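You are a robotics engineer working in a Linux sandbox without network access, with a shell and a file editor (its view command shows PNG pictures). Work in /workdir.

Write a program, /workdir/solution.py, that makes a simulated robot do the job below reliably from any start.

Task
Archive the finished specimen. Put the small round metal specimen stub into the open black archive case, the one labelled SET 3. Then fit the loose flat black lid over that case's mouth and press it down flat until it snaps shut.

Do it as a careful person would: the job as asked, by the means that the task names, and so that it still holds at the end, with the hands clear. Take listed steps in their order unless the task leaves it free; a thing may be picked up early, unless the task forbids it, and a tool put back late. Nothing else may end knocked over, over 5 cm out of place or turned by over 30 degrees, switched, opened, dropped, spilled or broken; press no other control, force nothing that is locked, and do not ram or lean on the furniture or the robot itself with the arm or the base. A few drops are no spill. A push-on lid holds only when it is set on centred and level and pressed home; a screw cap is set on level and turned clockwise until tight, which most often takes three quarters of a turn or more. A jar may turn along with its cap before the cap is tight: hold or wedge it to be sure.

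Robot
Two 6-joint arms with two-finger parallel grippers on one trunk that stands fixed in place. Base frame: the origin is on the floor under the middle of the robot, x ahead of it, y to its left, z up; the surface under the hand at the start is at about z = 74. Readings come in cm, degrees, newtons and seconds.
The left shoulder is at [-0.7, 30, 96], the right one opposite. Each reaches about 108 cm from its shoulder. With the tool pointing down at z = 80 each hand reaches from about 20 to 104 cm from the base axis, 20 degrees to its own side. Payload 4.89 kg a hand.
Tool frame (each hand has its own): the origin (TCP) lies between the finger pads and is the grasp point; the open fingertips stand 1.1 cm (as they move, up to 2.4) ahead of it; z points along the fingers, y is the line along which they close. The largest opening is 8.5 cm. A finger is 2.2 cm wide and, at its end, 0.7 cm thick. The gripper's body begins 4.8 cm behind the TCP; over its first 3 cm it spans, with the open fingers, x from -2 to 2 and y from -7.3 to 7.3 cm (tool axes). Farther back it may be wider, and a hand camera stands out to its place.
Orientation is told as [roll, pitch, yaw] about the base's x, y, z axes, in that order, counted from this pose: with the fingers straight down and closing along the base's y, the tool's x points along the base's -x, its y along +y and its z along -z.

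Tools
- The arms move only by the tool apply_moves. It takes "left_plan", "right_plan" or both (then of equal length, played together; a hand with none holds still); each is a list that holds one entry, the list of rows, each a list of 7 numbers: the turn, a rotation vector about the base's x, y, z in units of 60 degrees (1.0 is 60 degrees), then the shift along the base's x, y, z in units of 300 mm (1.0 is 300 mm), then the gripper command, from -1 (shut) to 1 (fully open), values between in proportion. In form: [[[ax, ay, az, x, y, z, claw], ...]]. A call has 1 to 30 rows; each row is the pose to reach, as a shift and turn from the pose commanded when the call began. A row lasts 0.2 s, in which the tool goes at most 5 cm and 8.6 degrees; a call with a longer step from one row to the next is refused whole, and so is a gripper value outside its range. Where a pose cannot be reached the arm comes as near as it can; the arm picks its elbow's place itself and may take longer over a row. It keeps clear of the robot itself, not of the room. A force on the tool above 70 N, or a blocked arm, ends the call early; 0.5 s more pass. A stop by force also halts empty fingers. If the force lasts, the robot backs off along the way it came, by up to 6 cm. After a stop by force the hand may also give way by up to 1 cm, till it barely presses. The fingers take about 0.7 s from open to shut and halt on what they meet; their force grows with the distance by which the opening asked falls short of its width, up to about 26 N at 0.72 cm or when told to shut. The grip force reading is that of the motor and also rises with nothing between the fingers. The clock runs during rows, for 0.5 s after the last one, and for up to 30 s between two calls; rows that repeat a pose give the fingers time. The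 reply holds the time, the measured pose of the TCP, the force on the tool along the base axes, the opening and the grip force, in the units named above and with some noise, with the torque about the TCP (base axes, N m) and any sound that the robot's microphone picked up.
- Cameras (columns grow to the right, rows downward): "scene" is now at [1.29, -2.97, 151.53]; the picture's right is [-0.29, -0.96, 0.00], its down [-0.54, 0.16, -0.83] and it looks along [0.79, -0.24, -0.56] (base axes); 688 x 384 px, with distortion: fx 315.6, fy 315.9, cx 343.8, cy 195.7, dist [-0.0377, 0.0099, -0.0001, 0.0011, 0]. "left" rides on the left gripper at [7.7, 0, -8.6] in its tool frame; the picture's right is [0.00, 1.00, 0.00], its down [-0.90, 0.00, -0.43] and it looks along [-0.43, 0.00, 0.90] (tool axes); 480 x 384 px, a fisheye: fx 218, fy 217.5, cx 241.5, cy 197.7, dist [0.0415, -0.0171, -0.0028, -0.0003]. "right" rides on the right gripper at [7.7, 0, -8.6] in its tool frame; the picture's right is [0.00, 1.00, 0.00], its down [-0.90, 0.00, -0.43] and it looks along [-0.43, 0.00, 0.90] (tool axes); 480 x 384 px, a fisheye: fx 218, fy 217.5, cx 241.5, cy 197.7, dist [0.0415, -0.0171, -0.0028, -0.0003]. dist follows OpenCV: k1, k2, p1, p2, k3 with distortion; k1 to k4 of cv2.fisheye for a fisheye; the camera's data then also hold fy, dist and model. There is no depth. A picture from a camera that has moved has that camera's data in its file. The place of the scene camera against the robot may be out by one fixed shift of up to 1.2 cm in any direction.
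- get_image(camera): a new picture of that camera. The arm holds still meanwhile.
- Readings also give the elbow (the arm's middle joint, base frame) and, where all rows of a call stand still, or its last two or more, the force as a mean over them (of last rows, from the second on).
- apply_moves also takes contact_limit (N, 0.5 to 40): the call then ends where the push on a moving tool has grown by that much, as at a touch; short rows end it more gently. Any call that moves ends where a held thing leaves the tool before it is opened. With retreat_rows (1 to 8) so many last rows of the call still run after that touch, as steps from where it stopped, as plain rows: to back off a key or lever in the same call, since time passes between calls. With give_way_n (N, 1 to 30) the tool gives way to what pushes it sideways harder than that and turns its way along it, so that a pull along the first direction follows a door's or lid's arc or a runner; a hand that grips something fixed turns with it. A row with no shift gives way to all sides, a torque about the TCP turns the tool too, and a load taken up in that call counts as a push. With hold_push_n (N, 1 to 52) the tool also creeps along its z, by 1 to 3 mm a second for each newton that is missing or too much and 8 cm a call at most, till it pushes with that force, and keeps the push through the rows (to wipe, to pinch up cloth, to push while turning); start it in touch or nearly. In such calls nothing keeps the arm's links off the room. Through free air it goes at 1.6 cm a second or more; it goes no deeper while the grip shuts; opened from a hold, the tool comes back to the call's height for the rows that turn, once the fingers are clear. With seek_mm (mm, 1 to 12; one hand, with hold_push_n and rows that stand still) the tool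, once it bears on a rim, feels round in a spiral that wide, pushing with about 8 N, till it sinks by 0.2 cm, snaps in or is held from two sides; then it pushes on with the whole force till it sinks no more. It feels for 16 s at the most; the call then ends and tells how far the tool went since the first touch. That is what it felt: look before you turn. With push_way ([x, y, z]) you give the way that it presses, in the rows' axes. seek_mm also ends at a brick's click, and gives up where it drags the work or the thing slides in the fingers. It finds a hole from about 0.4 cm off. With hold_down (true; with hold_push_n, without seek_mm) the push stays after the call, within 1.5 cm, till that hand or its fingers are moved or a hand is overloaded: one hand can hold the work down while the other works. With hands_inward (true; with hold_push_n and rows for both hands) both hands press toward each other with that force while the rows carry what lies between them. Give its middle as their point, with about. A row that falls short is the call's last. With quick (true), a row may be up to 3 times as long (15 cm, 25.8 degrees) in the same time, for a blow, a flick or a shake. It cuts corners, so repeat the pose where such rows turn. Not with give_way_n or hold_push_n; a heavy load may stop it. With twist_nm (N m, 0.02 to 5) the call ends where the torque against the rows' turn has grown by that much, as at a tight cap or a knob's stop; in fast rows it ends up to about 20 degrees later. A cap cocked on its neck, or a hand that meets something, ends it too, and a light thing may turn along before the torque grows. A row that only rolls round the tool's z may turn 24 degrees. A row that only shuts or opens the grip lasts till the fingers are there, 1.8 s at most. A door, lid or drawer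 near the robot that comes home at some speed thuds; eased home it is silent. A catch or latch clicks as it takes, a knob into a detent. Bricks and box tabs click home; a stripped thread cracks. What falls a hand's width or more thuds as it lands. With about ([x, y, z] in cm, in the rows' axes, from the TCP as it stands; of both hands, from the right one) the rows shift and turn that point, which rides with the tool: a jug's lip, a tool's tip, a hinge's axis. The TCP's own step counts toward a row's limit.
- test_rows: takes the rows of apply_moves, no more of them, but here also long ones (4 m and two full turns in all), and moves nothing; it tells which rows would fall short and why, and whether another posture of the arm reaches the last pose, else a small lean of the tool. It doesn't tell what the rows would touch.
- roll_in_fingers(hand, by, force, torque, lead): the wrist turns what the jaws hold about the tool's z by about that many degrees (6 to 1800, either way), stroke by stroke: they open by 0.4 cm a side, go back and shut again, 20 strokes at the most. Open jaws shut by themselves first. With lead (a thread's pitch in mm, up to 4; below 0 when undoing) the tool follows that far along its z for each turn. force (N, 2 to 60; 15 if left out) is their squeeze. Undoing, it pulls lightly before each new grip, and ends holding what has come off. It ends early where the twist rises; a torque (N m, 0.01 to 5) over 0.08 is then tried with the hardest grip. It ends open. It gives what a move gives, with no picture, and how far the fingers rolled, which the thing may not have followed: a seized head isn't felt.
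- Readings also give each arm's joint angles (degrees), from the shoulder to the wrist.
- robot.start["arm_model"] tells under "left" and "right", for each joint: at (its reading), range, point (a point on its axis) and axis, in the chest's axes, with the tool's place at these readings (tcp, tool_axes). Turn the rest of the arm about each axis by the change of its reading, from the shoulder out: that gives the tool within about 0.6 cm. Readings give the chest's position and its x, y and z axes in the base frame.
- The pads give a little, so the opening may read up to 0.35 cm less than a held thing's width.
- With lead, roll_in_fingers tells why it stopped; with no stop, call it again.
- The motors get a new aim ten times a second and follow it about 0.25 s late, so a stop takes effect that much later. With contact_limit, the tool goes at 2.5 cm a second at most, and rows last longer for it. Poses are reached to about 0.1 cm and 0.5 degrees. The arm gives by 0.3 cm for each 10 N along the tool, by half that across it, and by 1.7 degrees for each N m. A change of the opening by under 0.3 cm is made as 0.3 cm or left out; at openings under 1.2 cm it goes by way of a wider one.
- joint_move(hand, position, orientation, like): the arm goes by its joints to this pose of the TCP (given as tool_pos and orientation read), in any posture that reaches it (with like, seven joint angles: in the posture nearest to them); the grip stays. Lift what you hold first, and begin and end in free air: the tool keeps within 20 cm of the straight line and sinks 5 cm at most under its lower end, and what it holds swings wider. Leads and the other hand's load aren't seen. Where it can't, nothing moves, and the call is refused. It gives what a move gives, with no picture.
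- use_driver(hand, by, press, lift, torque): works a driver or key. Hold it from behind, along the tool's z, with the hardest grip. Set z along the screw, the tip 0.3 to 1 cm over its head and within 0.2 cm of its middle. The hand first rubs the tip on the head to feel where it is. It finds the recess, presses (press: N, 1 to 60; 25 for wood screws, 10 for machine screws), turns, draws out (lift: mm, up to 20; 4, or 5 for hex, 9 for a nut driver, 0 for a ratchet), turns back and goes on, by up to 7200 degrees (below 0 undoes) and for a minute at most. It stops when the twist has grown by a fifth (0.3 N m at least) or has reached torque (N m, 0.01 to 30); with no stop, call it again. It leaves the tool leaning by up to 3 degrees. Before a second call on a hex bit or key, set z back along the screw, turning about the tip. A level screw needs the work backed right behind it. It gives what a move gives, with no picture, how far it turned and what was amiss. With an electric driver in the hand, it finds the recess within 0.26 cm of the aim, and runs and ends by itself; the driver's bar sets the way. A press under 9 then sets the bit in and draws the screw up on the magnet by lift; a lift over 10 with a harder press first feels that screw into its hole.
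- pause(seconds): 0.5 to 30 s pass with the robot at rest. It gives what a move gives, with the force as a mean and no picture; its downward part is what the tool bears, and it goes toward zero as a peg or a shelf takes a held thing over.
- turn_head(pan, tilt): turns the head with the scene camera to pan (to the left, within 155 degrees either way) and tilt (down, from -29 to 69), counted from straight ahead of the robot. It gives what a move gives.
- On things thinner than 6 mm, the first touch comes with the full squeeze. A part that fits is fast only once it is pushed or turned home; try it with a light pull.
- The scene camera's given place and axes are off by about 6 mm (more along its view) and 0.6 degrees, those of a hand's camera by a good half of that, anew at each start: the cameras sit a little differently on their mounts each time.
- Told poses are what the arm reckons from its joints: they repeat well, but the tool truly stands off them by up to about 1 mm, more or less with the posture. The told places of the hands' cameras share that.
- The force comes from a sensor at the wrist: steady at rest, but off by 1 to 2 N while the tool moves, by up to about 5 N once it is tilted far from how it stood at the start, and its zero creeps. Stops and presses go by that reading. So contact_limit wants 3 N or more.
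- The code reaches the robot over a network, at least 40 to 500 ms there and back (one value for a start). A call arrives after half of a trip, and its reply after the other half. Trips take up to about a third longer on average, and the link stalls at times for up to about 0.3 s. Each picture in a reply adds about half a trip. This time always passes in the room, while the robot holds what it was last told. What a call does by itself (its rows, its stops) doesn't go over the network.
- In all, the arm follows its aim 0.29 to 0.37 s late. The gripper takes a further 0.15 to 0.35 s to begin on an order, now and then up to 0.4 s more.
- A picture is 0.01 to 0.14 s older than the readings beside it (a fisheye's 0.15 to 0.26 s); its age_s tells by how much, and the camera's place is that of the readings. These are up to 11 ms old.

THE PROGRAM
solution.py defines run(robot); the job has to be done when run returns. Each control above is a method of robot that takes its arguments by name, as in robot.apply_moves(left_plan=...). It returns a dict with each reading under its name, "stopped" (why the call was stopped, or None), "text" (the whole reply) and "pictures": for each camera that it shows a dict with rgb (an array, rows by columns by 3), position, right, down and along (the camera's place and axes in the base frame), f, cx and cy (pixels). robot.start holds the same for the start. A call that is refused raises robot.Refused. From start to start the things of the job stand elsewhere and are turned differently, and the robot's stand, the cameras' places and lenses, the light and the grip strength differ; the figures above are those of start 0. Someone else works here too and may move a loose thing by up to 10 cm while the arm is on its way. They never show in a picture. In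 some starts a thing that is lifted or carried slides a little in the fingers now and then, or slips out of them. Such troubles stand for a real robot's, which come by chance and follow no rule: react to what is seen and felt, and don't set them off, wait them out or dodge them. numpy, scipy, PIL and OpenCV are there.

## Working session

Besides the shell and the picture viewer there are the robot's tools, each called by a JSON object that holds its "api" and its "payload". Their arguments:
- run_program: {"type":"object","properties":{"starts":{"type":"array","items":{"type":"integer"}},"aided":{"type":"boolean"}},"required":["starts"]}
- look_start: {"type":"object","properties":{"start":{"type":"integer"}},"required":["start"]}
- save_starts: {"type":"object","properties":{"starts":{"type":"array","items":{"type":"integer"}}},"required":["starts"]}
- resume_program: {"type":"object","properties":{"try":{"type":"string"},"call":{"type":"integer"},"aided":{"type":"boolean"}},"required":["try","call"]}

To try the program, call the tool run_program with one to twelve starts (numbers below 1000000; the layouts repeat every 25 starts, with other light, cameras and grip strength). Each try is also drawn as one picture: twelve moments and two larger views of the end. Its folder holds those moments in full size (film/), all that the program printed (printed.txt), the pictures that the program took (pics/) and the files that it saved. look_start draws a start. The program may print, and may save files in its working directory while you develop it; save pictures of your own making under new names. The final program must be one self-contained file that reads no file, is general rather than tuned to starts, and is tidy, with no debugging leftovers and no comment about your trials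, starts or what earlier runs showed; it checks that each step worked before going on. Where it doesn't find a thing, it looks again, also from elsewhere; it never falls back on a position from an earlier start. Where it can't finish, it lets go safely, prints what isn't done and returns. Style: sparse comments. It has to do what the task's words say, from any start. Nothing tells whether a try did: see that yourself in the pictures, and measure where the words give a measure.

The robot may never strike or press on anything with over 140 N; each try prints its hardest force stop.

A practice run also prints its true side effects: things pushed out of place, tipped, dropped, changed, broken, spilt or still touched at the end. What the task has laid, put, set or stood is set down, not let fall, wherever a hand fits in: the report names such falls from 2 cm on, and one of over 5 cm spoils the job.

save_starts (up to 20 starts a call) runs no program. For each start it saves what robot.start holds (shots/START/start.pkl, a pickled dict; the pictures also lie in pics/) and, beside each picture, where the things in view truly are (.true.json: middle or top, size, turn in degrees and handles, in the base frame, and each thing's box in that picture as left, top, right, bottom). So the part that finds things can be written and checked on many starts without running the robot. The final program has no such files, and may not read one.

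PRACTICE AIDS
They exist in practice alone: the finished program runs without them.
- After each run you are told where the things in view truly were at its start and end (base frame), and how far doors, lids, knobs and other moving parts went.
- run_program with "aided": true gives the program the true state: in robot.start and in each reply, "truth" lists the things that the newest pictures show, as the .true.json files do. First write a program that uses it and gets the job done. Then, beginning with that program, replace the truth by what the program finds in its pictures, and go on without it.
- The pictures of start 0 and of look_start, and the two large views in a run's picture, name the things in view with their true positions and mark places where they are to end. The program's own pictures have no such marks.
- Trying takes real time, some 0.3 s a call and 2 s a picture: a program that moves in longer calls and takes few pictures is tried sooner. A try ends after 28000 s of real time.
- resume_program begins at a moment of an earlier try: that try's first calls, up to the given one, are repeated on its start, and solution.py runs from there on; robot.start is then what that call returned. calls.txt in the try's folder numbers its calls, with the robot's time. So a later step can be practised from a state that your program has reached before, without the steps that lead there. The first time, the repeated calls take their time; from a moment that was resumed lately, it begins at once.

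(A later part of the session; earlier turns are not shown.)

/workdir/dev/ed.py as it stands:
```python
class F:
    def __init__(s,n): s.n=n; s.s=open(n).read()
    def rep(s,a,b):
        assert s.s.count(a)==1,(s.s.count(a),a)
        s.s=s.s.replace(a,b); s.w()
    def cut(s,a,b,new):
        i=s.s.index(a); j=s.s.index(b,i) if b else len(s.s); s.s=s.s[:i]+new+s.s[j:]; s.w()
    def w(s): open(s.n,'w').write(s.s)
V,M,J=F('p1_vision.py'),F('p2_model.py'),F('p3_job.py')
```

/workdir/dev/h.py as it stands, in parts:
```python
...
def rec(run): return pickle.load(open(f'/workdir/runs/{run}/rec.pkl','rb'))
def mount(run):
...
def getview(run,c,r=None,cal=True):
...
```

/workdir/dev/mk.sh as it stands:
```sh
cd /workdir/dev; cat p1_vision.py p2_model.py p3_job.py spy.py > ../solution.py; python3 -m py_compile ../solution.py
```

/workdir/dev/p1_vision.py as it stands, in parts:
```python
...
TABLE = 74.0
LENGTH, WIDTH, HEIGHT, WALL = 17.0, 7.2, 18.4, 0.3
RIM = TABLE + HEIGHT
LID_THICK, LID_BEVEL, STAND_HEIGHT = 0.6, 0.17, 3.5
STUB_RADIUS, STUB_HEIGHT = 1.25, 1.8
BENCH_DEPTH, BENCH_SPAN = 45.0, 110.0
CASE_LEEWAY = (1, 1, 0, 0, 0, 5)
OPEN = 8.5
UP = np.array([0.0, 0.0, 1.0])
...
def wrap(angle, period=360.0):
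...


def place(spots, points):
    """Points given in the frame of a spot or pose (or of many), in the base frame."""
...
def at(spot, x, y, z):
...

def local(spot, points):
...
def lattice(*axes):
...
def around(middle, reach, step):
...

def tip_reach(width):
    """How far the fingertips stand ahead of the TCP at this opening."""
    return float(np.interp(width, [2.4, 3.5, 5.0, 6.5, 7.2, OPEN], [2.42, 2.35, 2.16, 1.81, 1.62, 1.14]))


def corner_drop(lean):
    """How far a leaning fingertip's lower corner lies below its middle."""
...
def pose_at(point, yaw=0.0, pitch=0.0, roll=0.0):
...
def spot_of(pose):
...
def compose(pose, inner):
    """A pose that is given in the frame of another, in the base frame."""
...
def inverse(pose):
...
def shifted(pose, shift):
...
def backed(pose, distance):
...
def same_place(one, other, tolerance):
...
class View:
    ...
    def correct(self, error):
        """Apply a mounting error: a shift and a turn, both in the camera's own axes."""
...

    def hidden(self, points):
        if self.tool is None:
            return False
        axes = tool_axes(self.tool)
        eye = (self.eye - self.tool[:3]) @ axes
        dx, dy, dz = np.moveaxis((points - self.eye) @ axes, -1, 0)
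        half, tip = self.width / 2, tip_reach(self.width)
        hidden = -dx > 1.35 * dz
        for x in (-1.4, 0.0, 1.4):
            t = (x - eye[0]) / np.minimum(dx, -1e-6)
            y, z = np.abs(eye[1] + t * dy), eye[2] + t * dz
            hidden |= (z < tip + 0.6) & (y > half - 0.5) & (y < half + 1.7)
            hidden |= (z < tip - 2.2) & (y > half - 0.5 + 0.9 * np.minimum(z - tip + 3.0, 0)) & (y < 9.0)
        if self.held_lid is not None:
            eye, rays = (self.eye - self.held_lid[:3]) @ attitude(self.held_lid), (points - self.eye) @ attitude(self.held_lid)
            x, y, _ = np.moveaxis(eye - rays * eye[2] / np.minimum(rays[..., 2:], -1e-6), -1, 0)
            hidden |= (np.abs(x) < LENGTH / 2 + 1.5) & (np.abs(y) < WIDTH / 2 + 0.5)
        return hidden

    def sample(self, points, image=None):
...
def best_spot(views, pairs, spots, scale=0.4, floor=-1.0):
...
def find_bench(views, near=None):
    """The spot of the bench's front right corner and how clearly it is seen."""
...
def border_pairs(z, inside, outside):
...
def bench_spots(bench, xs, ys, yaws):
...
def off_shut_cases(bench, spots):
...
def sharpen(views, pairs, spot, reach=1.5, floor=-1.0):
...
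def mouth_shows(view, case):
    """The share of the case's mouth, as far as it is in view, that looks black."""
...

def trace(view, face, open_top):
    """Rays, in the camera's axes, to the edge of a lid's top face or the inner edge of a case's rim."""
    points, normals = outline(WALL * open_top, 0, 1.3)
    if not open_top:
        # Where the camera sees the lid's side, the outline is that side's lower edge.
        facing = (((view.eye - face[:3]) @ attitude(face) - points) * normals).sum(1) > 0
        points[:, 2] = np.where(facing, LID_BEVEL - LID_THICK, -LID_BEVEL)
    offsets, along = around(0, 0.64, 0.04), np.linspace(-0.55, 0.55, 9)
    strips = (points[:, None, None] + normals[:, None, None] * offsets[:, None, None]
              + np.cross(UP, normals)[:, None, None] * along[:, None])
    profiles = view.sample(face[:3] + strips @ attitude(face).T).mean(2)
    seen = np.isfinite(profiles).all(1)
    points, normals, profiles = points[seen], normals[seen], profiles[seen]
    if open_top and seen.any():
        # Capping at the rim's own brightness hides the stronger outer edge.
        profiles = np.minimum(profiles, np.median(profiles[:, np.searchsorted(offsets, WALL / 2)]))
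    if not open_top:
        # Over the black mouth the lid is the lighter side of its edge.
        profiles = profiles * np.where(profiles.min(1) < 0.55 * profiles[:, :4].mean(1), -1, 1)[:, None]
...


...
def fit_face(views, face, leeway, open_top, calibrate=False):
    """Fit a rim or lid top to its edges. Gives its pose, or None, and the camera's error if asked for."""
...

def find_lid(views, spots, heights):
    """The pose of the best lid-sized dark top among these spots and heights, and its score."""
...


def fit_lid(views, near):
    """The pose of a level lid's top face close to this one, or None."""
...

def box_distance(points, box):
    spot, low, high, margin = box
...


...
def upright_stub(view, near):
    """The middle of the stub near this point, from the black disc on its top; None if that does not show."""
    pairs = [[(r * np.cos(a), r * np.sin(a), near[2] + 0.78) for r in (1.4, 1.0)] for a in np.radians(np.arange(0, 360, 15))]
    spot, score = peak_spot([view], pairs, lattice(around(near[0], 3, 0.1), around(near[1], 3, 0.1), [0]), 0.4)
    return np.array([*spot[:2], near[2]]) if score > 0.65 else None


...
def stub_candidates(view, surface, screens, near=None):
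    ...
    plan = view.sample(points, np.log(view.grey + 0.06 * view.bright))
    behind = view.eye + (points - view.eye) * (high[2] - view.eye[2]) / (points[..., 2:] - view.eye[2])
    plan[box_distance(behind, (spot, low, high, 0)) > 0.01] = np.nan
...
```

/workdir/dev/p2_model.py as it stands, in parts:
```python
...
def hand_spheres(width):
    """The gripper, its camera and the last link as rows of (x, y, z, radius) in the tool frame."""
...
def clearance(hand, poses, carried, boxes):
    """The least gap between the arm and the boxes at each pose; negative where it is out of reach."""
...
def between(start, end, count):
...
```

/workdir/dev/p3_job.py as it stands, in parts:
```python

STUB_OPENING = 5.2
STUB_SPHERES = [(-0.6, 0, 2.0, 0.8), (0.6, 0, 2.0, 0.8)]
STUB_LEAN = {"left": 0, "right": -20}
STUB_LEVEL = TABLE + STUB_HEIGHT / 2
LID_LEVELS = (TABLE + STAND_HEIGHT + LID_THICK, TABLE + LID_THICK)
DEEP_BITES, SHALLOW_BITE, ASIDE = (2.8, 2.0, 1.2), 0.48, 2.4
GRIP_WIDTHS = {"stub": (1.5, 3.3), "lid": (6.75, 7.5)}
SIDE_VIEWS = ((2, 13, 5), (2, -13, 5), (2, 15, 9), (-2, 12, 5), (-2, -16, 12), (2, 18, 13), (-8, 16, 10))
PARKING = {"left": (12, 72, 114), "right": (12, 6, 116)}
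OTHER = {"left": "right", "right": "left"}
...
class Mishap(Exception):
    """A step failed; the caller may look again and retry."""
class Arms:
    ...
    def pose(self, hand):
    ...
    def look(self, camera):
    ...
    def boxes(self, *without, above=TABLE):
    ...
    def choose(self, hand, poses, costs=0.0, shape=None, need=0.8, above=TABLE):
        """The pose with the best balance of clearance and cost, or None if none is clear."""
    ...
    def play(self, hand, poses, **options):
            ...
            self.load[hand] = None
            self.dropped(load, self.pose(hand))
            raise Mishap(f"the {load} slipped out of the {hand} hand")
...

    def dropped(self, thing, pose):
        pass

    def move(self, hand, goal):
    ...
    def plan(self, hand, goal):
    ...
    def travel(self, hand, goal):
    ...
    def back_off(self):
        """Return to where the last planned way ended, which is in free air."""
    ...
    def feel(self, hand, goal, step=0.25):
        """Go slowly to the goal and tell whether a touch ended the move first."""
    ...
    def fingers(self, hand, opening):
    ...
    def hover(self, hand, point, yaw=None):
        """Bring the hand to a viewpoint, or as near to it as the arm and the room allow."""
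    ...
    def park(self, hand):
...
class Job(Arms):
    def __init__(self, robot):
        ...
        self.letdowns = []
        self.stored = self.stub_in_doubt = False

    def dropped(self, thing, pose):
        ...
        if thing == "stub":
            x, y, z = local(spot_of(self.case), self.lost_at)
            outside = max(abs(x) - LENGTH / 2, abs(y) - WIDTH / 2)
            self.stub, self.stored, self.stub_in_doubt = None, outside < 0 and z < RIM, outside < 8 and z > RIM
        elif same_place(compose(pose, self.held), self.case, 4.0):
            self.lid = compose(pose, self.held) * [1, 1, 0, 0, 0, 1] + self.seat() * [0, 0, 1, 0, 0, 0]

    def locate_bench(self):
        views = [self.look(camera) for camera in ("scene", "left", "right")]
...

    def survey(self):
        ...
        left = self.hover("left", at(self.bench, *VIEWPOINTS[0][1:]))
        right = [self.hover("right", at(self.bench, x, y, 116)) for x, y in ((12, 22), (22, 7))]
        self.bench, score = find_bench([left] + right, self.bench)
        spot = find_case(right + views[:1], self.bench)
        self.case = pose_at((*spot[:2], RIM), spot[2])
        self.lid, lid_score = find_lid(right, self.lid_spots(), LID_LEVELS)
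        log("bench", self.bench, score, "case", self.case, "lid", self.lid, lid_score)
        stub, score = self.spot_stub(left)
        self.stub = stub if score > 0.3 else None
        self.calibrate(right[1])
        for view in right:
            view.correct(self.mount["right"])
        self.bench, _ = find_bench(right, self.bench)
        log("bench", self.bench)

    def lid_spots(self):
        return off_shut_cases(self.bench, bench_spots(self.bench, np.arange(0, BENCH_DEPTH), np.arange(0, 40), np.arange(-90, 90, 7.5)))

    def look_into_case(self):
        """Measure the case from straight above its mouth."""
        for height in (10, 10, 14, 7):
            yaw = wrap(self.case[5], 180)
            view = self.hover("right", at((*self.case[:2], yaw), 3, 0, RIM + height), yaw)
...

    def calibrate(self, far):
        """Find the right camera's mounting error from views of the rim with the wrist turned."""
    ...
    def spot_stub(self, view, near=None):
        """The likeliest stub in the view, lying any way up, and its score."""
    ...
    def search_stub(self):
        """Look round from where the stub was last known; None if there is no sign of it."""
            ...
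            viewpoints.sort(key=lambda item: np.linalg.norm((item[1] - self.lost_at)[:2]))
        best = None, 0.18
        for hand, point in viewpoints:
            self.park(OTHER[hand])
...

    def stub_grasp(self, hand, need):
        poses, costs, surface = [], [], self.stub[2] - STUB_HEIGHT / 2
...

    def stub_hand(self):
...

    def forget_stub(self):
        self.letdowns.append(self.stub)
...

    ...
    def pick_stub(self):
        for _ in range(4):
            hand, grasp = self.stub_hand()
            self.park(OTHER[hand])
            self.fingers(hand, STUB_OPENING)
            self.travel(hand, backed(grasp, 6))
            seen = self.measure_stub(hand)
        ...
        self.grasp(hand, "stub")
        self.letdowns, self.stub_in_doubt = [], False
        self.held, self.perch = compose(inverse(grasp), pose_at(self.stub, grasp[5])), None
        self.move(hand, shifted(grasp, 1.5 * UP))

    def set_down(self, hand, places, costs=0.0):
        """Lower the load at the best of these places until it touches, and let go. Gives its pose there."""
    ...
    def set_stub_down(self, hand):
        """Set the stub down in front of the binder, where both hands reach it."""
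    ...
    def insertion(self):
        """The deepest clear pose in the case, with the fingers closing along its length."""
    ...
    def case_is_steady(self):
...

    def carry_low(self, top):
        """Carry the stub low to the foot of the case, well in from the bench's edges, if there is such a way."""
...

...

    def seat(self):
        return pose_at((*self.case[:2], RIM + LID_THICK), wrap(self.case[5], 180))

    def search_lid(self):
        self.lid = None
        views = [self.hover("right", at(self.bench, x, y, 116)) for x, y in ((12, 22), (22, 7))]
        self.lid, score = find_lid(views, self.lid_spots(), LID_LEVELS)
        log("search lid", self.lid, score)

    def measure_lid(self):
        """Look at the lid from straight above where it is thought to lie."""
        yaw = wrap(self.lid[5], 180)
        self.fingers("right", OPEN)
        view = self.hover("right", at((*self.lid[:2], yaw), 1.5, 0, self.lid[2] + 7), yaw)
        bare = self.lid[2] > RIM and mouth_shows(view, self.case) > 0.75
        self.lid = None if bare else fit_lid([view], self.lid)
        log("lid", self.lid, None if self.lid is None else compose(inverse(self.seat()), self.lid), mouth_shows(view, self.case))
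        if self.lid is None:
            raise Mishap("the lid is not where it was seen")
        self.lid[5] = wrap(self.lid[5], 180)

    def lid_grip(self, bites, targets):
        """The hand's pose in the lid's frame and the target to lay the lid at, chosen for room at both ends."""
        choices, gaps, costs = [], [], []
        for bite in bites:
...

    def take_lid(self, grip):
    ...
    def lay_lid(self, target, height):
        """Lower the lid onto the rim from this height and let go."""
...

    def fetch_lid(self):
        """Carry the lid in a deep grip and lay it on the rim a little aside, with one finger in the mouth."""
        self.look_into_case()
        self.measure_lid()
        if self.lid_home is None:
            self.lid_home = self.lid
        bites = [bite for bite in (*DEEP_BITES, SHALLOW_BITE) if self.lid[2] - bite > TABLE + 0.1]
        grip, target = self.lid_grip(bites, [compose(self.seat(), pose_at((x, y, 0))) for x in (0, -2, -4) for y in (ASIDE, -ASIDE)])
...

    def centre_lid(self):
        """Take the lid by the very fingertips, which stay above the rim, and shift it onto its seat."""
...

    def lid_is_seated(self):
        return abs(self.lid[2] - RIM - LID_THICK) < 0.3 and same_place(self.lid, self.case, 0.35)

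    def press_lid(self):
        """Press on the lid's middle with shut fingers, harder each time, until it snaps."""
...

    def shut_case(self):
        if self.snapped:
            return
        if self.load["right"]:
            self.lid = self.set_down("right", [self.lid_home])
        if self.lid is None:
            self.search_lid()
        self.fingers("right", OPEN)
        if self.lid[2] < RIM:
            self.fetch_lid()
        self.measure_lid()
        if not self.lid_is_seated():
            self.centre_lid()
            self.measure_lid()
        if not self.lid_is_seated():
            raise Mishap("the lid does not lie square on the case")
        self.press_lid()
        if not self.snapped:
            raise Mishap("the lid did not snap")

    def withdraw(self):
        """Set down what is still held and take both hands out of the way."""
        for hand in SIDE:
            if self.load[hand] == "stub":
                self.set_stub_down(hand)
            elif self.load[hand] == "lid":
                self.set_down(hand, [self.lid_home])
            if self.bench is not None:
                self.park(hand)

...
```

View /workdir/pics/o.png

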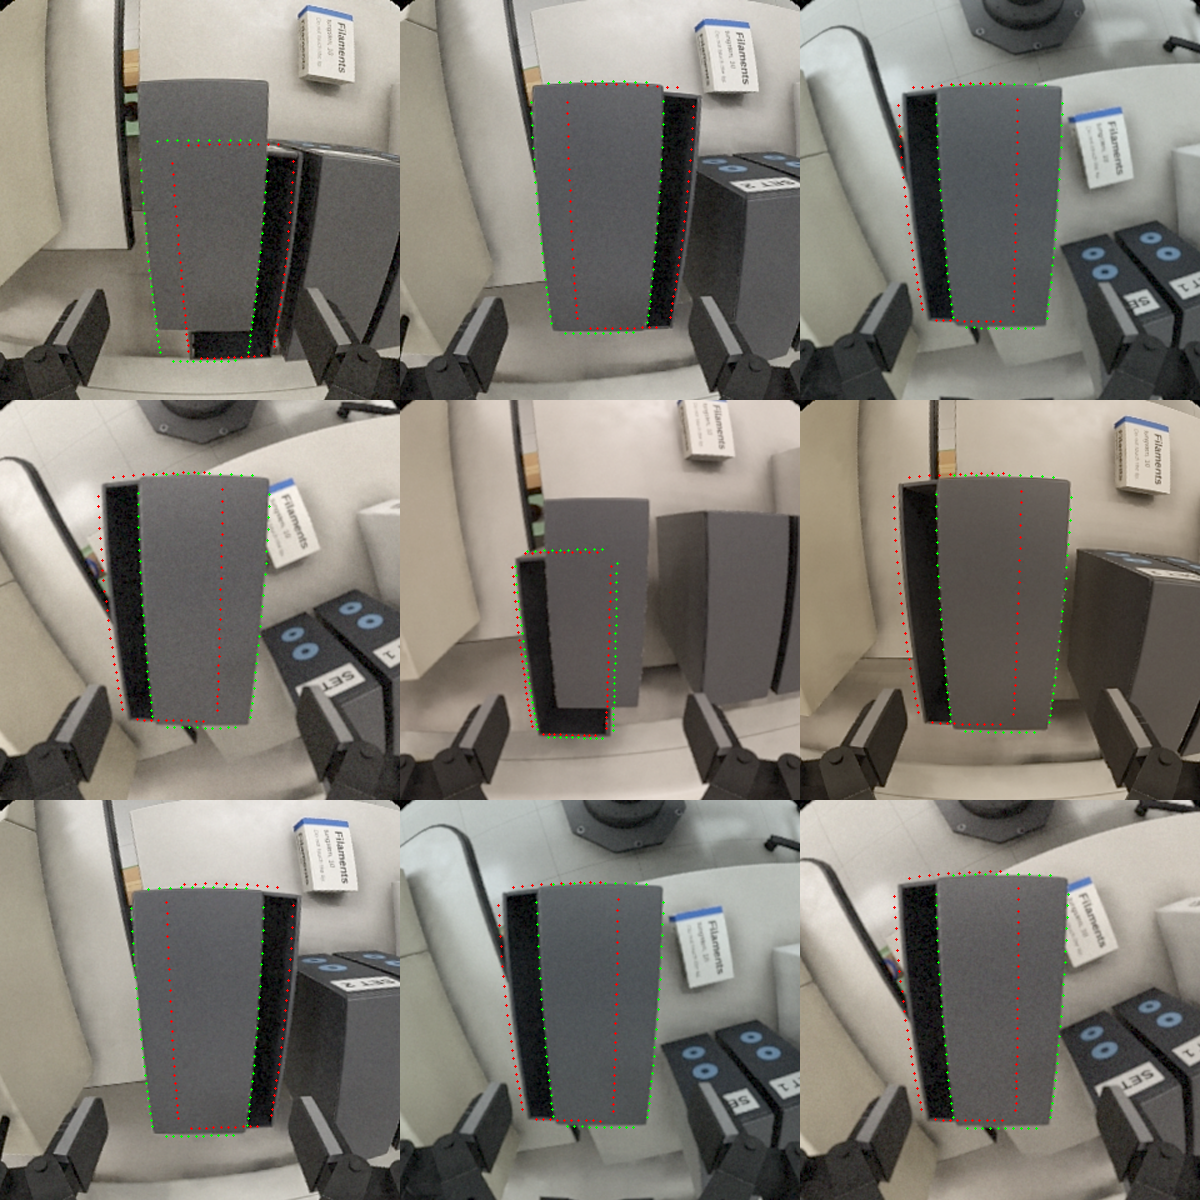

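```bash
cd /workdir/dev; cp p1_vision.py p1_029.txt; cp p3_job.py p3_029.txt; grep -h "^bench.*lid" /workdir/runs/0[12]*/log.txt | awk '{print $NF}' | sort -n | tr '\n' ' '; grep -h "search lid" /workdir/runs/0[12]*/log.txt | awk '{print $NF}' | sort -n | tr '\n' ' '
cat > e11.py <<'EOF'
from ed import *
V.rep('''def trace(view, face, open_top):''','''def stub_shows_inside(view, case):
    """Whether a stub-sized light disc or ring stands out from the grain on the case's black floor."""
    middles = place(case, lattice(around(0, 7, 0.15), around(0, 2.1, 0.15), [2 - HEIGHT]))
    x, y, _ = local(spot_of(case), view.through(middles, RIM)).T
    middles = middles[(np.abs(x) < LENGTH / 2 - 1.5) & (np.abs(y) < WIDTH / 2 - 1.5)]
    grey = cv2.GaussianBlur(view.grey, (0, 0), 0.6)
    rim, floor = (view.sample(middles[:, None] + circle(radius, 0), grey).mean(1) for radius in (1.15, 1.6))
    steps = (rim - floor)[np.isfinite(rim - floor)]
    return len(steps) > 300 and steps.max() - np.median(steps) > 7.1 * np.median(np.abs(steps - np.median(steps)))


def trace(view, face, open_top):''')
V.rep('''def tip_reach(width):''','''def circle(radius, z):
    angles = np.radians(np.arange(0, 360, 10))
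    return np.column_stack([radius * np.cos(angles), radius * np.sin(angles), np.full(len(angles), z)])


def tip_reach(width):''')
V.rep('''    pairs = [[(r * np.cos(a), r * np.sin(a), near[2] + 0.78) for r in (1.4, 1.0)] for a in np.radians(np.arange(0, 360, 15))]
''','''    pairs = np.stack([circle(radius, near[2] + 0.78) for radius in (1.4, 1.0)], 1)
''')
V.rep('''    def hidden(self, points):''','''    def through(self, points, z):
        """Where the lines of sight to these points cross the level z."""
        return self.eye + (points - self.eye) * (z - self.eye[2]) / (points[..., 2:] - self.eye[2])

    def hidden(self, points):''')
V.rep('''view.eye + (points - view.eye) * (high[2] - view.eye[2]) / (points[..., 2:] - view.eye[2])''','''view.through(points, high[2])''')
V.cut('def find_lid(','def box_distance','''def fit_lid(views, near, reach):
    """The pose of a level lid's top face within reach of this one, or None."""
    pairs = border_pairs(near[2], 0.25, 0.25)
    spot = sharpen(views, np.concatenate([pairs, pairs[:, ::-1]]), spot_of(near), reach, 0.0)
    return fit_face(views, pose_at((*spot[:2], near[2]), spot[2]), CASE_LEEWAY, False)[0]


def find_lid(views, bench):
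    """The pose of a lid-sized dark top on the stand or the bench, or None."""
    spots = off_shut_cases(bench, bench_spots(bench, np.arange(0, BENCH_DEPTH), np.arange(0, 40), np.arange(-90, 90, 7.5)))
    found = [(*best_spot(views, border_pairs(z, 0.8, 0.8), spots, 0.6, 0.0), z) for z in LID_LEVELS]
    spot, score, z = max(found, key=lambda item: item[1])
    log("find lid", spot, z, score)
    if score < 0.52:
        return None
    spot = sharpen(views, border_pairs(z, 0.25, 0.25), spot, floor=0.0)
    return pose_at((*spot[:2], z), spot[2])


''')
V.rep('''BENCH_DEPTH, BENCH_SPAN''','''LID_LEVELS = (TABLE + STAND_HEIGHT + LID_THICK, TABLE + LID_THICK)
BENCH_DEPTH, BENCH_SPAN''')
J.rep('''LID_LEVELS = (TABLE + STAND_HEIGHT + LID_THICK, TABLE + LID_THICK)
''','')
J.rep('STUB_OPENING = 5.2\n','''STUB_TRIES = (("right", 5.2, 1.5), ("left", 5.2, 0.6), ("right", 5.2, 0.6), ("left", 3.8, 0.3), ("right", 3.8, 0.3))
''')
J.rep('''PARKING =''','''OVERVIEWS = (((12, 22), (22, 7)), ((8, 34), (6, 12)), ((30, 14), (20, 2)))
PARKING =''')
J.rep('''        self.stored = self.stub_in_doubt = False
''','''        self.stored = self.raised = self.released = False
''')
J.rep('''            x, y, z = local(spot_of(self.case), self.lost_at)
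            outside = max(abs(x) - LENGTH / 2, abs(y) - WIDTH / 2)
            self.stub, self.stored, self.stub_in_doubt = None, outside < 0 and z < RIM, outside < 8 and z > RIM
''','''            x, y, _ = local(spot_of(self.case), self.lost_at)
            self.released = abs(x) < LENGTH / 2 and abs(y) < WIDTH / 2
''')
J.rep('''        right = [self.hover("right", at(self.bench, x, y, 116)) for x, y in ((12, 22), (22, 7))]
''','''        right = self.overview(OVERVIEWS[0])
''')
J.rep('''        self.lid, lid_score = find_lid(right, self.lid_spots(), LID_LEVELS)
        log("bench", self.bench, score, "case", self.case, "lid", self.lid, lid_score)
        stub, score = self.spot_stub(left)
        self.stub = stub if score > 0.3 else None
        self.calibrate(right[1])
        for view in right:
            view.correct(self.mount["right"])
        self.bench, _ = find_bench(right, self.bench)
        log("bench", self.bench)
''','''        log("bench", self.bench, score, "case", self.case)
        self.calibrate(right[1])
        for view in right:
            view.correct(self.mount["right"])
        self.bench, _ = find_bench(right, self.bench)
        self.lid = find_lid(right, self.bench)
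        stub, score = self.spot_stub(left)
        self.stub = stub if score > 0.3 else None
        log("bench", self.bench, "lid", self.lid)
''')
J.cut('    def lid_spots(self):','    def look_into_case','''    def overview(self, points):
        return [self.hover("right", at(self.bench, x, y, 116)) for x, y in points]

''')
J.rep('''        best = None, 0.18
''','''        best = None, 0.3 if self.released else 0.18
''')
J.cut('    def stub_grasp(self','    def forget_stub','''    def find_stub(self):
        """Look for the stub in the case, if it has been lifted that high, and then round the bench."""
        if self.raised:
            self.fingers("right", OPEN)
            self.stored = any(stub_shows_inside(self.look_into_case(height), self.case) for height in (10, 5, 7))
            if self.stored:
                return
            self.search_lid()
        self.stub = self.search_stub()
        if self.stub is None and not self.released:
            raise Mishap("the stub was not found")
        if self.stub is None:
            print("The stub does not show in the dark case, but it left the hand in its mouth and lies nowhere else.")
            self.stored = True

    def stub_grasp(self):
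        """The hand to take the stub with, its pose and its opening."""
        surface = self.stub[2] - STUB_HEIGHT / 2
        options = lattice(np.arange(-120, 121, 15), [0, -10, 10, -20, 20, -30, -38, -45])
        tips = [at((*self.stub[:2], yaw), min(-0.018 * lean, 0.55), 0, surface + 0.12 + corner_drop(lean)) for yaw, lean in options]
        poses = [backed(pose_at(tip, yaw, lean), tip_reach(2 * STUB_RADIUS)) for tip, (yaw, lean) in zip(tips, options)]
        for hand, opening, need in STUB_TRIES:
            costs = np.abs(options - [0, STUB_LEAN[hand]]) @ [0.003, 0.03] + 0.2 * np.maximum(-30 - options[:, 1], 0)
            grasp = self.choose(hand, poses, costs, hand_spheres(opening), need, surface)
            if grasp is not None:
                return hand, grasp, opening
        self.forget_stub()
        raise Mishap("no hand can get at the stub")

''')
J.rep('''            hand, grasp = self.stub_hand()
            self.park(OTHER[hand])
            self.fingers(hand, STUB_OPENING)
''','''            hand, grasp, opening = self.stub_grasp()
            self.park(OTHER[hand])
            self.fingers(hand, opening)
''')
J.rep('''        self.letdowns, self.stub_in_doubt = [], False
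        self.held, self.perch = compose(inverse(grasp), pose_at(self.stub, grasp[5])), None
''','''        self.held = compose(inverse(grasp), pose_at(self.stub, grasp[5]))
        self.stub, self.perch, self.letdowns = None, None, []
        self.raised = self.released = False
''')
J.rep('''    def look_into_case(self):
        """Measure the case from straight above its mouth."""
        for height in (10, 10, 14, 7):
''','''    def look_into_case(self, first=10):
        """Measure the case from straight above its mouth."""
        for height in (first, 10, 14, 7):
''')
J.cut('    def carry_low(self','    def seat(self)','''    def level_way(self, top):
        """Corner poses that keep the stub level: low to a free spot near the case, straight up, and across."""
        # A level stub that slips out stays where it lands; a tilted one rolls away.
        end, shape = compose(top, self.held)[:3], self.shape("right")
        points = place(self.bench, lattice(np.arange(6, 19, 2), np.arange(6, 33, 2), [STUB_LEVEL]))
        room = np.min([box_distance(points, box) for box in self.boxes()], 0)
        costs = 0.2 * np.linalg.norm(points[:, :2] - end[:2], axis=1) - np.minimum(room, 5.5)
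        options = [(cost + 0.008 * abs(yaw - top[5]), *point[:2], yaw) for point, cost in zip(points, costs)
                   for yaw in (top[5], top[5] / 2, 0, -top[5] / 2)]
        need = min(1.0, clearance("right", top, shape, self.boxes())[0] - 0.2)
        for _, x, y, yaw in sorted(options)[:200]:
            stops = [compose(pose_at(point, yaw), inverse(self.held)) for point in ((x, y, TABLE + 7), (x, y, end[2]), end)]
            poses = np.concatenate([stops[:1]] + [between(a, b, 20) for a, b in zip(stops, stops[1:] + [top])])
            if clearance("right", poses, shape, self.boxes()).min() > need:
                way = self.plan("right", stops[0])
                if way is not None and max(corner[2] for corner in way) < stops[0][2] + 1:
                    return way + stops[1:]
        return []

    def insert_stub(self):
        goal = self.insertion()
        top = backed(goal, RIM + 7 - goal[2])
        log("insertion", goal)
        for corner in self.level_way(top) if self.pose("right")[2] < RIM else []:
            self.raised = corner[2] > RIM
            self.move("right", corner)
        self.raised = True
        self.travel("right", top)
        if not self.case_is_steady():
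            self.look_into_case()
            raise Mishap("the case is not where it was seen")
        if self.feel("right", backed(goal, RIM + 1.5 - goal[2]), 0.5):
            raise Mishap("the hand met the rim")
        if mouth_shows(self.look("right"), self.case) < 0.7:
            raise Mishap("the hand is not in the case's mouth")
        self.feel("right", goal, 0.4)
        self.fingers("right", 3.6)
        self.released, self.lost_at = True, goal[:3]
        self.back_off()

    def store_stub(self):
        for _ in range(10):
            if self.load["left"]:
                self.set_stub_down("left")
            elif self.load["right"]:
                self.insert_stub()
            elif self.stub is not None:
                self.pick_stub()
            else:
                self.find_stub()
            if self.stored:
                return
        raise Mishap("the stub is not in the case yet")

''')
J.cut('    def search_lid(self):','    def lid_grip','''    def search_lid(self):
        for points in OVERVIEWS:
            self.lid = find_lid(self.overview(points), self.bench)
            if self.lid is not None:
                return

    def measure_lid(self, reach=3.0):
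        """Look at the lid from straight above where it is thought to lie."""
        yaw = wrap(self.lid[5], 180)
        self.fingers("right", OPEN)
        view = self.hover("right", at((*self.lid[:2], yaw), 1.5, 0, self.lid[2] + 7), yaw)
        bare = self.lid[2] > RIM and mouth_shows(view, self.case) > 0.75
        self.lid = None if bare else fit_lid([view], self.lid, reach)
        log("lid", self.lid, None if self.lid is None else compose(inverse(self.seat()), self.lid), mouth_shows(view, self.case))
        if self.lid is None:
            raise Mishap("the lid is not where it was seen")
        self.lid[5] = wrap(self.lid[5], 180)
        if self.lid_home is None:
            self.lid_home = self.lid

''')
J.rep('''        if self.lid_home is None:
            self.lid_home = self.lid
        bites =''','''        if self.lid[2] < self.lid_home[2] - 1:
            self.put_lid_back()
            self.measure_lid()
        bites =''')
J.rep('''    def fetch_lid(self):''','''    def weigh(self):
        self.state = self.robot.pause(seconds=1.5)
        return -self.state["right_contact_force"][2]

    def put_lid_back(self):
        """Return the lid to where it first lay, unless it proves to be fast on the case."""
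        self.take_lid(self.lid_grip([SHALLOW_BITE], [self.lid_home])[0])
        start, tare = self.pose("right"), self.weigh()
        self.move("right", shifted(start, 0.8 * UP))
        log("weight", self.weigh() - tare)
        if self.weigh() - tare > 2.0 and start[2] > RIM:
            self.snapped = True
            return self.lay_lid(self.seat(), 0.8)
        self.move("right", shifted(start, 3 * UP))
        self.lid = self.set_down("right", [self.lid_home])

    def fetch_lid(self):''')
J.cut('    def shut_case(self):','    def withdraw','''    def shut_case(self):
        if self.load["right"]:
            self.lid = self.set_down("right", [self.seat() if self.snapped else self.lid_home])
        if self.snapped:
            return
        self.fingers("right", OPEN)
        if self.lid is None:
            self.search_lid()
        if self.lid is None:
            self.lid = self.seat()
            self.measure_lid(6.0)
        if self.lid[2] < RIM:
            self.fetch_lid()
        self.measure_lid()
        for _ in range(2):
            if not same_place(self.lid, self.case, 0.3):
                self.centre_lid()
                self.measure_lid()
        if not same_place(self.lid, self.case, 0.5):
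            raise Mishap("the lid does not lie square on the case")
        self.press_lid()
        if not self.snapped:
            self.measure_lid()
            self.put_lid_back()
        if not self.snapped:
            raise Mishap("the lid did not snap")

''')
J.cut('    def lid_is_seated','    def press_lid','')
EOF
python3 e11.py; bash mk.sh
cat > t33.py <<'EOF'
from h import *
import sys
LAY=pickle.load(open('layouts.pkl','rb'))
class R: start={}
log=lambda *a:None
for k in range(25):
    b,c,s=LAY[k]; J=Job(R); J.bench=b; J.case=c; J.lid=pose_at(at(b,10,22,78.1),0); out=[]
    goal=J.insertion(); top=backed(goal,RIM+7-goal[2])
    for p in ((8,45),(6,31),(5,12)):
        J.stub=at(b,*p,74.9); J.load['right']=None
        if min(box_distance(J.stub,bx) for bx in J.boxes())<1.3: continue
        try: hand,grasp,op=J.stub_grasp()
        except Mishap: out.append('nograsp'); continue
        J.held=compose(inverse(grasp),pose_at(J.stub,grasp[5])); g=shifted(grasp,1.5*UP); J.load['right']='stub'
        J.state={'right_tool_pos':g[:3],'right_orientation':g[3:],'right_width':2.44}
        t=time.time(); way=J.level_way(top); t=time.time()-t
        if not way: out.append(f'lean {grasp[4]:.0f} NONE {t:.1f}'); continue
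        foot=compose(way[-3],J.held); room=min(box_distance(np.array([*foot[:2],74.9]),bx) for bx in J.boxes())
        J.stub=np.array([*foot[:2],74.9]); ok=0
        for d in [(0,0),(2,0),(-2,0),(0,2),(0,-2)]:
            J.stub=np.array([foot[0]+d[0],foot[1]+d[1],74.9])
            try: J.stub_grasp(); ok+=1
            except Mishap: pass
        out.append(f'{hand[0]}{grasp[4]:.0f} n{len(way)} foot {local(b,foot[:3])[:2].round()} yaw {foot[5]:.0f} room {room:.1f} ok{ok} {t:.1f}s')
    print(k,local(b,c[:3])[:2].round(),round(top[5]),' | '.join(out))
EOF
python3 t33.py
```

```text
0.59 0.59 0.59 0.62 0.65 0.66 0.66 0.66 0.66 0.66 0.66 0.66 0.67 0.67 0.67 0.68 0.69 0.69 0.69 0.7 0.7 0.7 0.7 0.7 0.7 0.7 0.7 0.71 0.71 0.71 0.71 0.71 0.71 0.72 0.72 0.72 0.72 0.72 0.72 0.72 0.72 0.72 0.72 0.72 0.72 0.72 0.73 0.73 0.73 0.73 0.73 0.74 0.75 0.76 0.76 0.45 0.47 0.54 0.55 0.56 0.57 0.58 0.58 0.59 0.61 0.61 0.64 0.64 0.65 0.65 0.66 0.66 0.67 0.68 0.7 0.71 0.72 0.75 0 [31. 10.] -90 r-20 n4 foot [16. 10.] yaw -45 room 6.5 ok5 0.1s | r-20 n4 foot [16. 10.] yaw -45 room 6.5 ok5 0.1s | r-20 n3 foot [16. 10.] yaw -45 room 6.5 ok5 0.0s
1 [29.  6.] 84 r-20 n4 foot [14.  6.] yaw 0 room 6.4 ok5 0.1s | r-20 n4 foot [14.  6.] yaw 0 room 6.4 ok5 0.1s | r-20 n3 foot [14.  6.] yaw -0 room 6.4 ok5 0.1s
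2 [24.  7.] 81 r-20 n4 foot [10. 10.] yaw 40 room 5.6 ok5 0.1s | r-20 n4 foot [10. 10.] yaw 40 room 5.6 ok5 0.1s | r-20 n3 foot [10. 10.] yaw 40 room 5.6 ok5 0.0s
3 [10.  5.] -57 r-20 n4 foot [ 6. 12.] yaw -57 room 4.4 ok5 0.1s | r-30 n4 foot [ 6. 12.] yaw -57 room 4.4 ok5 0.1s | l-20 n3 foot [ 6. 12.] yaw -57 room 4.4 ok5 0.0s
4 [22.  5.] -66 r-20 n4 foot [16. 12.] yaw -66 room 5.3 ok5 0.1s | r-20 n4 foot [16. 12.] yaw -66 room 5.3 ok5 0.1s | r-20 n3 foot [16. 12.] yaw -66 room 5.3 ok5 0.0s
5 [33.  3.] -96 r-20 n4 foot [18.  6.] yaw -48 room 7.1 ok5 0.1s | r-20 n4 foot [18.  6.] yaw -48 room 7.1 ok5 0.1s | r-20 n3 foot [18.  6.] yaw -48 room 7.1 ok5 0.0s
6 [31. 10.] -90 r-20 n4 foot [16. 10.] yaw -45 room 6.5 ok5 0.1s | r-20 n4 foot [16. 10.] yaw -45 room 6.5 ok5 0.1s | r-20 n3 foot [16. 10.] yaw -45 room 6.5 ok5 0.0s
7 [18.  5.] 61 r-20 n4 foot [ 6. 12.] yaw 30 room 5.6 ok5 0.1s | r-30 n4 foot [ 6. 12.] yaw -0 room 5.6 ok5 0.1s | r-20 n3 foot [ 6. 12.] yaw 30 room 5.6 ok5 0.0s
8 [22.  3.] -79 r-20 n4 foot [14. 12.] yaw -79 room 6.4 ok5 0.1s | r-20 n4 foot [14. 12.] yaw -79 room 6.4 ok5 0.1s | r-20 n3 foot [14. 12.] yaw -79 room 6.4 ok5 0.0s
9 [18.  4.] 68 r-20 n4 foot [ 6. 12.] yaw 34 room 6.0 ok5 0.1s | r-20 n4 foot [ 6. 12.] yaw 34 room 6.0 ok5 0.1s | r-20 n3 foot [ 6. 12.] yaw 34 room 6.0 ok5 0.0s
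10 [25.  2.] -92 r-20 n4 foot [14. 12.] yaw -92 room 6.4 ok5 0.1s | r-20 n4 foot [14. 12.] yaw -92 room 6.4 ok5 0.1s | r-20 n3 foot [14. 12.] yaw -92 room 6.4 ok5 0.0s
11 [31. 10.] -90 r-20 n4 foot [16. 10.] yaw -45 room 6.5 ok5 0.1s | r-20 n4 foot [16. 10.] yaw -45 room 6.5 ok5 0.1s | r-20 n3 foot [16. 10.] yaw -45 room 6.5 ok5 0.0s
12 [14.  5.] -95 r-20 n4 foot [14. 14.] yaw -95 room 4.4 ok3 0.1s | r-30 n6 foot [14. 14.] yaw -95 room 4.4 ok3 0.1s | l-20 n4 foot [14. 14.] yaw -95 room 4.4 ok3 0.0s
13 [10.  7.] -106 r-20 n4 foot [14. 14.] yaw -106 room 4.4 ok4 0.1s | r-30 n4 foot [14. 14.] yaw -53 room 4.4 ok4 0.6s
14 [25.  5.] 83 r-20 n4 foot [10.  6.] yaw 0 room 6.3 ok5 0.1s | r-20 n4 foot [10.  6.] yaw 0 room 6.3 ok5 0.1s | r-20 n3 foot [10.  6.] yaw -0 room 6.3 ok5 0.1s
15 [7. 4.] -80 r-20 n4 foot [ 8. 14.] yaw -80 room 4.4 ok5 0.1s | r-30 n4 foot [ 8. 14.] yaw -80 room 4.4 ok5 0.0s | l-20 n3 foot [ 8. 14.] yaw -80 room 4.4 ok5 0.0s
16 [10.  9.] -116 r-20 n3 foot [ 6. 32.] yaw -58 room 6.4 ok5 0.8s | r-30 n3 foot [ 6. 32.] yaw -58 room 6.4 ok5 0.7s
17 [22.  8.] 92 r-20 n4 foot [8. 6.] yaw 46 room 5.1 ok5 0.1s | r-20 n4 foot [8. 6.] yaw 46 room 5.1 ok5 0.1s | r-10 n3 foot [8. 6.] yaw 46 room 5.1 ok5 0.1s
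18 [18.  6.] 61 r-20 n4 foot [ 6. 12.] yaw 0 room 5.0 ok5 0.1s | r-30 n4 foot [ 6. 12.] yaw -0 room 5.0 ok5 0.1s | r-20 n3 foot [ 6. 12.] yaw -0 room 5.0 ok5 0.0s
19 [8. 8.] -77 r-20 n4 foot [ 8. 16.] yaw -77 room 2.4 ok0 0.1s | r-30 n4 foot [ 8. 16.] yaw -77 room 2.4 ok0 0.1s
20 [9. 7.] -50 r-20 n4 foot [ 6. 14.] yaw -50 room 3.7 ok4 0.1s | r-30 n4 foot [ 6. 14.] yaw -50 room 3.7 ok4 0.0s | l-20 n3 foot [ 6. 14.] yaw -50 room 3.7 ok4 0.0s
21 [19.  5.] 83 r-20 n4 foot [ 6. 12.] yaw 42 room 5.8 ok5 0.1s | r-20 n4 foot [ 6. 12.] yaw 42 room 5.8 ok5 0.1s | r-20 n3 foot [ 6. 12.] yaw 42 room 5.8 ok5 0.0s
22 [31. 10.] -90 r-20 n4 foot [16.  8.] yaw -45 room 6.5 ok5 0.1s | r-20 n4 foot [16.  8.] yaw -45 room 6.5 ok5 0.1s | r-20 n3 foot [16.  8.] yaw -45 room 6.5 ok5 0.0s
23 [14.  6.] -17 r-20 n4 foot [ 6. 10.] yaw -17 room 5.4 ok5 0.1s | r-30 n4 foot [ 6. 10.] yaw -17 room 5.4 ok5 0.1s | r-20 n3 foot [ 6. 10.] yaw -17 room 5.4 ok5 0.0s
24 [12.  9.] -57 r-20 n4 foot [ 6. 14.] yaw -57 room 4.0 ok4 0.1s | r-30 n4 foot [ 6. 14.] yaw -57 room 4.0 ok4 0.0s | l-20 n3 foot [ 6. 14.] yaw -57 room 4.0 ok4 0.0s
```

```bash
cd /workdir/dev; cat > e12.py <<'EOF'
from ed import *
J.rep('''- np.minimum(room, 5.5)
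''','''- np.interp(room, [0, 3.5, 5.5], [-5, 3.5, 5.5])
''')
J.rep('''self.dropped(load, self.pose(hand))''','''self.dropped(load, start, self.pose(hand))''')
J.rep('''    def dropped(self, thing, pose):
        pass''','''    def dropped(self, thing, before, after):
        """Told when a load has left the hand somewhere between these two poses."""''')
J.cut('''    def dropped(self, thing, pose):''','''    def locate_bench''','''    def dropped(self, thing, before, after):
        poses = compose(np.array([before, after]), self.held)
        log("LOST", thing, local(self.bench, poses[1, :3]))
        if thing == "stub":
            self.lost_at = poses[1, :3]
            self.released = (np.abs(local(spot_of(self.case), poses[:, :3])[:, :2]) < [LENGTH / 2 - 1, WIDTH / 2 - 1]).all()
        elif same_place(poses[1], self.case, 4.0):
            self.lid = pose_at((*poses[1, :2], RIM + LID_THICK), poses[1, 5])

''')
J.cut('    def measure_lid(self','    def lid_grip','''    def view_lid(self, near, reach):
        """The lid's pose as seen from straight above where it is thought to lie, or None."""
        yaw = wrap(near[5], 180)
        self.fingers("right", OPEN)
        view = self.hover("right", at((*near[:2], yaw), 1.5, 0, near[2] + 7), yaw)
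        bare = near[2] > RIM and mouth_shows(view, self.case) > 0.75
        lid = None if bare else fit_lid([view], near, reach)
        log("lid", lid, None if lid is None else compose(inverse(self.seat()), lid), mouth_shows(view, self.case))
        return None if lid is None else pose_at(lid[:3], wrap(lid[5], 180))

    def measure_lid(self):
        self.lid = self.view_lid(self.lid, 3.0)
        if self.lid is None:
            raise Mishap("the lid is not where it was seen")
        if self.lid_home is None:
            self.lid_home = self.lid

''')
J.rep('''        self.fingers("right", OPEN)
        if self.lid is None:
            self.search_lid()
        if self.lid is None:
            self.lid = self.seat()
            self.measure_lid(6.0)
''','''        if self.lid is None:
            self.lid = self.view_lid(self.seat(), 6.0)
        if self.lid is None:
            self.search_lid()
        if self.lid is None:
            raise Mishap("the lid was not found")
''')
J.rep('''        """Carry the lid in a deep grip and lay it on the rim a little aside, with one finger in the mouth."""
''','''        """Carry the lid in a deep grip and lay it on the rim a little aside, with one finger in the mouth."""
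        self.fingers("right", OPEN)
''')
EOF
python3 e12.py; bash mk.sh; python3 t33.py | grep "^1[2369]\|^2[04]"
cat > t34.py <<'EOF'
from h import *
for run in ['029_start0','029_start2','029_start13','029_start16','028_start5','028_start10','028_start2','028_start13','028_start16']:
    r=rec(run); L=open(f'/workdir/runs/{run}/log.txt').read().split('\n')
    i0=[i for i,l in enumerate(L) if l.startswith('seat')][0]
    case=[np.array(l[6:-1].split(),float) for l in L[:i0] if l.startswith('into [')][-1]
    out=[]
    for i in [i for i,l in enumerate(L) if l.startswith('lid ') and i>i0][:2]:
        c=int(L[i-1].split()[0][1:]); v=getview(run,c,r); t=time.time()
        lid=fit_lid([v],shifted(case,.6*UP),6.0); out+=[None if lid is None else compose(inverse(case),lid)[[0,1,5]],round(time.time()-t,1)]
    print(run,*out)
EOF
python3 t34.py
```

```text
12 [14.  5.] -95 r-20 n4 foot [14. 14.] yaw -95 room 4.4 ok3 0.1s | r-30 n6 foot [14. 14.] yaw -95 room 4.4 ok3 0.1s | l-20 n4 foot [14. 14.] yaw -95 room 4.4 ok3 0.0s
13 [10.  7.] -106 r-20 n4 foot [14. 14.] yaw -106 room 4.4 ok4 0.1s | r-30 n4 foot [14. 14.] yaw -53 room 4.4 ok4 0.6s
16 [10.  9.] -116 r-20 n3 foot [ 6. 32.] yaw -58 room 6.4 ok5 0.1s | r-30 n3 foot [ 6. 32.] yaw -58 room 6.4 ok5 0.0s
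19 [8. 8.] -77 r-20 n3 foot [ 6. 32.] yaw -38 room 6.4 ok5 0.0s | r-30 n3 foot [ 6. 32.] yaw -38 room 6.4 ok5 0.0s
20 [9. 7.] -50 r-20 n4 foot [ 6. 14.] yaw -50 room 3.7 ok4 0.1s | r-30 n4 foot [ 6. 14.] yaw -50 room 3.7 ok4 0.0s | l-20 n3 foot [ 6. 14.] yaw -50 room 3.7 ok4 0.0s
24 [12.  9.] -57 r-20 n4 foot [ 6. 14.] yaw -57 room 4.0 ok4 0.1s | r-30 n4 foot [ 6. 14.] yaw -57 room 4.0 ok4 0.0s | l-20 n3 foot [ 6. 14.] yaw -57 room 4.0 ok4 0.0s
029_start0 [-4.   -2.34  0.14] 0.4 [-0.   -0.06 -0.48] 0.4
029_start2 [-0.31 -2.35  0.33] 0.4 [ 0.2  -0.01 -0.73] 0.4
029_start13 [ 0.02  2.31 -0.18] 0.3 [0.02 0.02 0.31] 0.3
029_start16 [-0.02  2.34 -0.3 ] 0.4 [-0.04 -0.01  0.27] 0.4
028_start5 [-4.05  2.35 -0.14] 0.3 None 0.2
028_start10 [ 0.05  2.35 -0.22] 0.3 [ 0.03  2.4  -0.34] 0.3
028_start2 [ 0.05 -2.38  0.22] 0.3 None 0.2
028_start13 [ 0.03  2.33 -0.25] 0.3 [ 0.02  2.34 -0.31] 0.3
028_start16 [-0.01  2.39 -0.53] 0.3 [ 0.06  2.41 -0.46] 0.3
```

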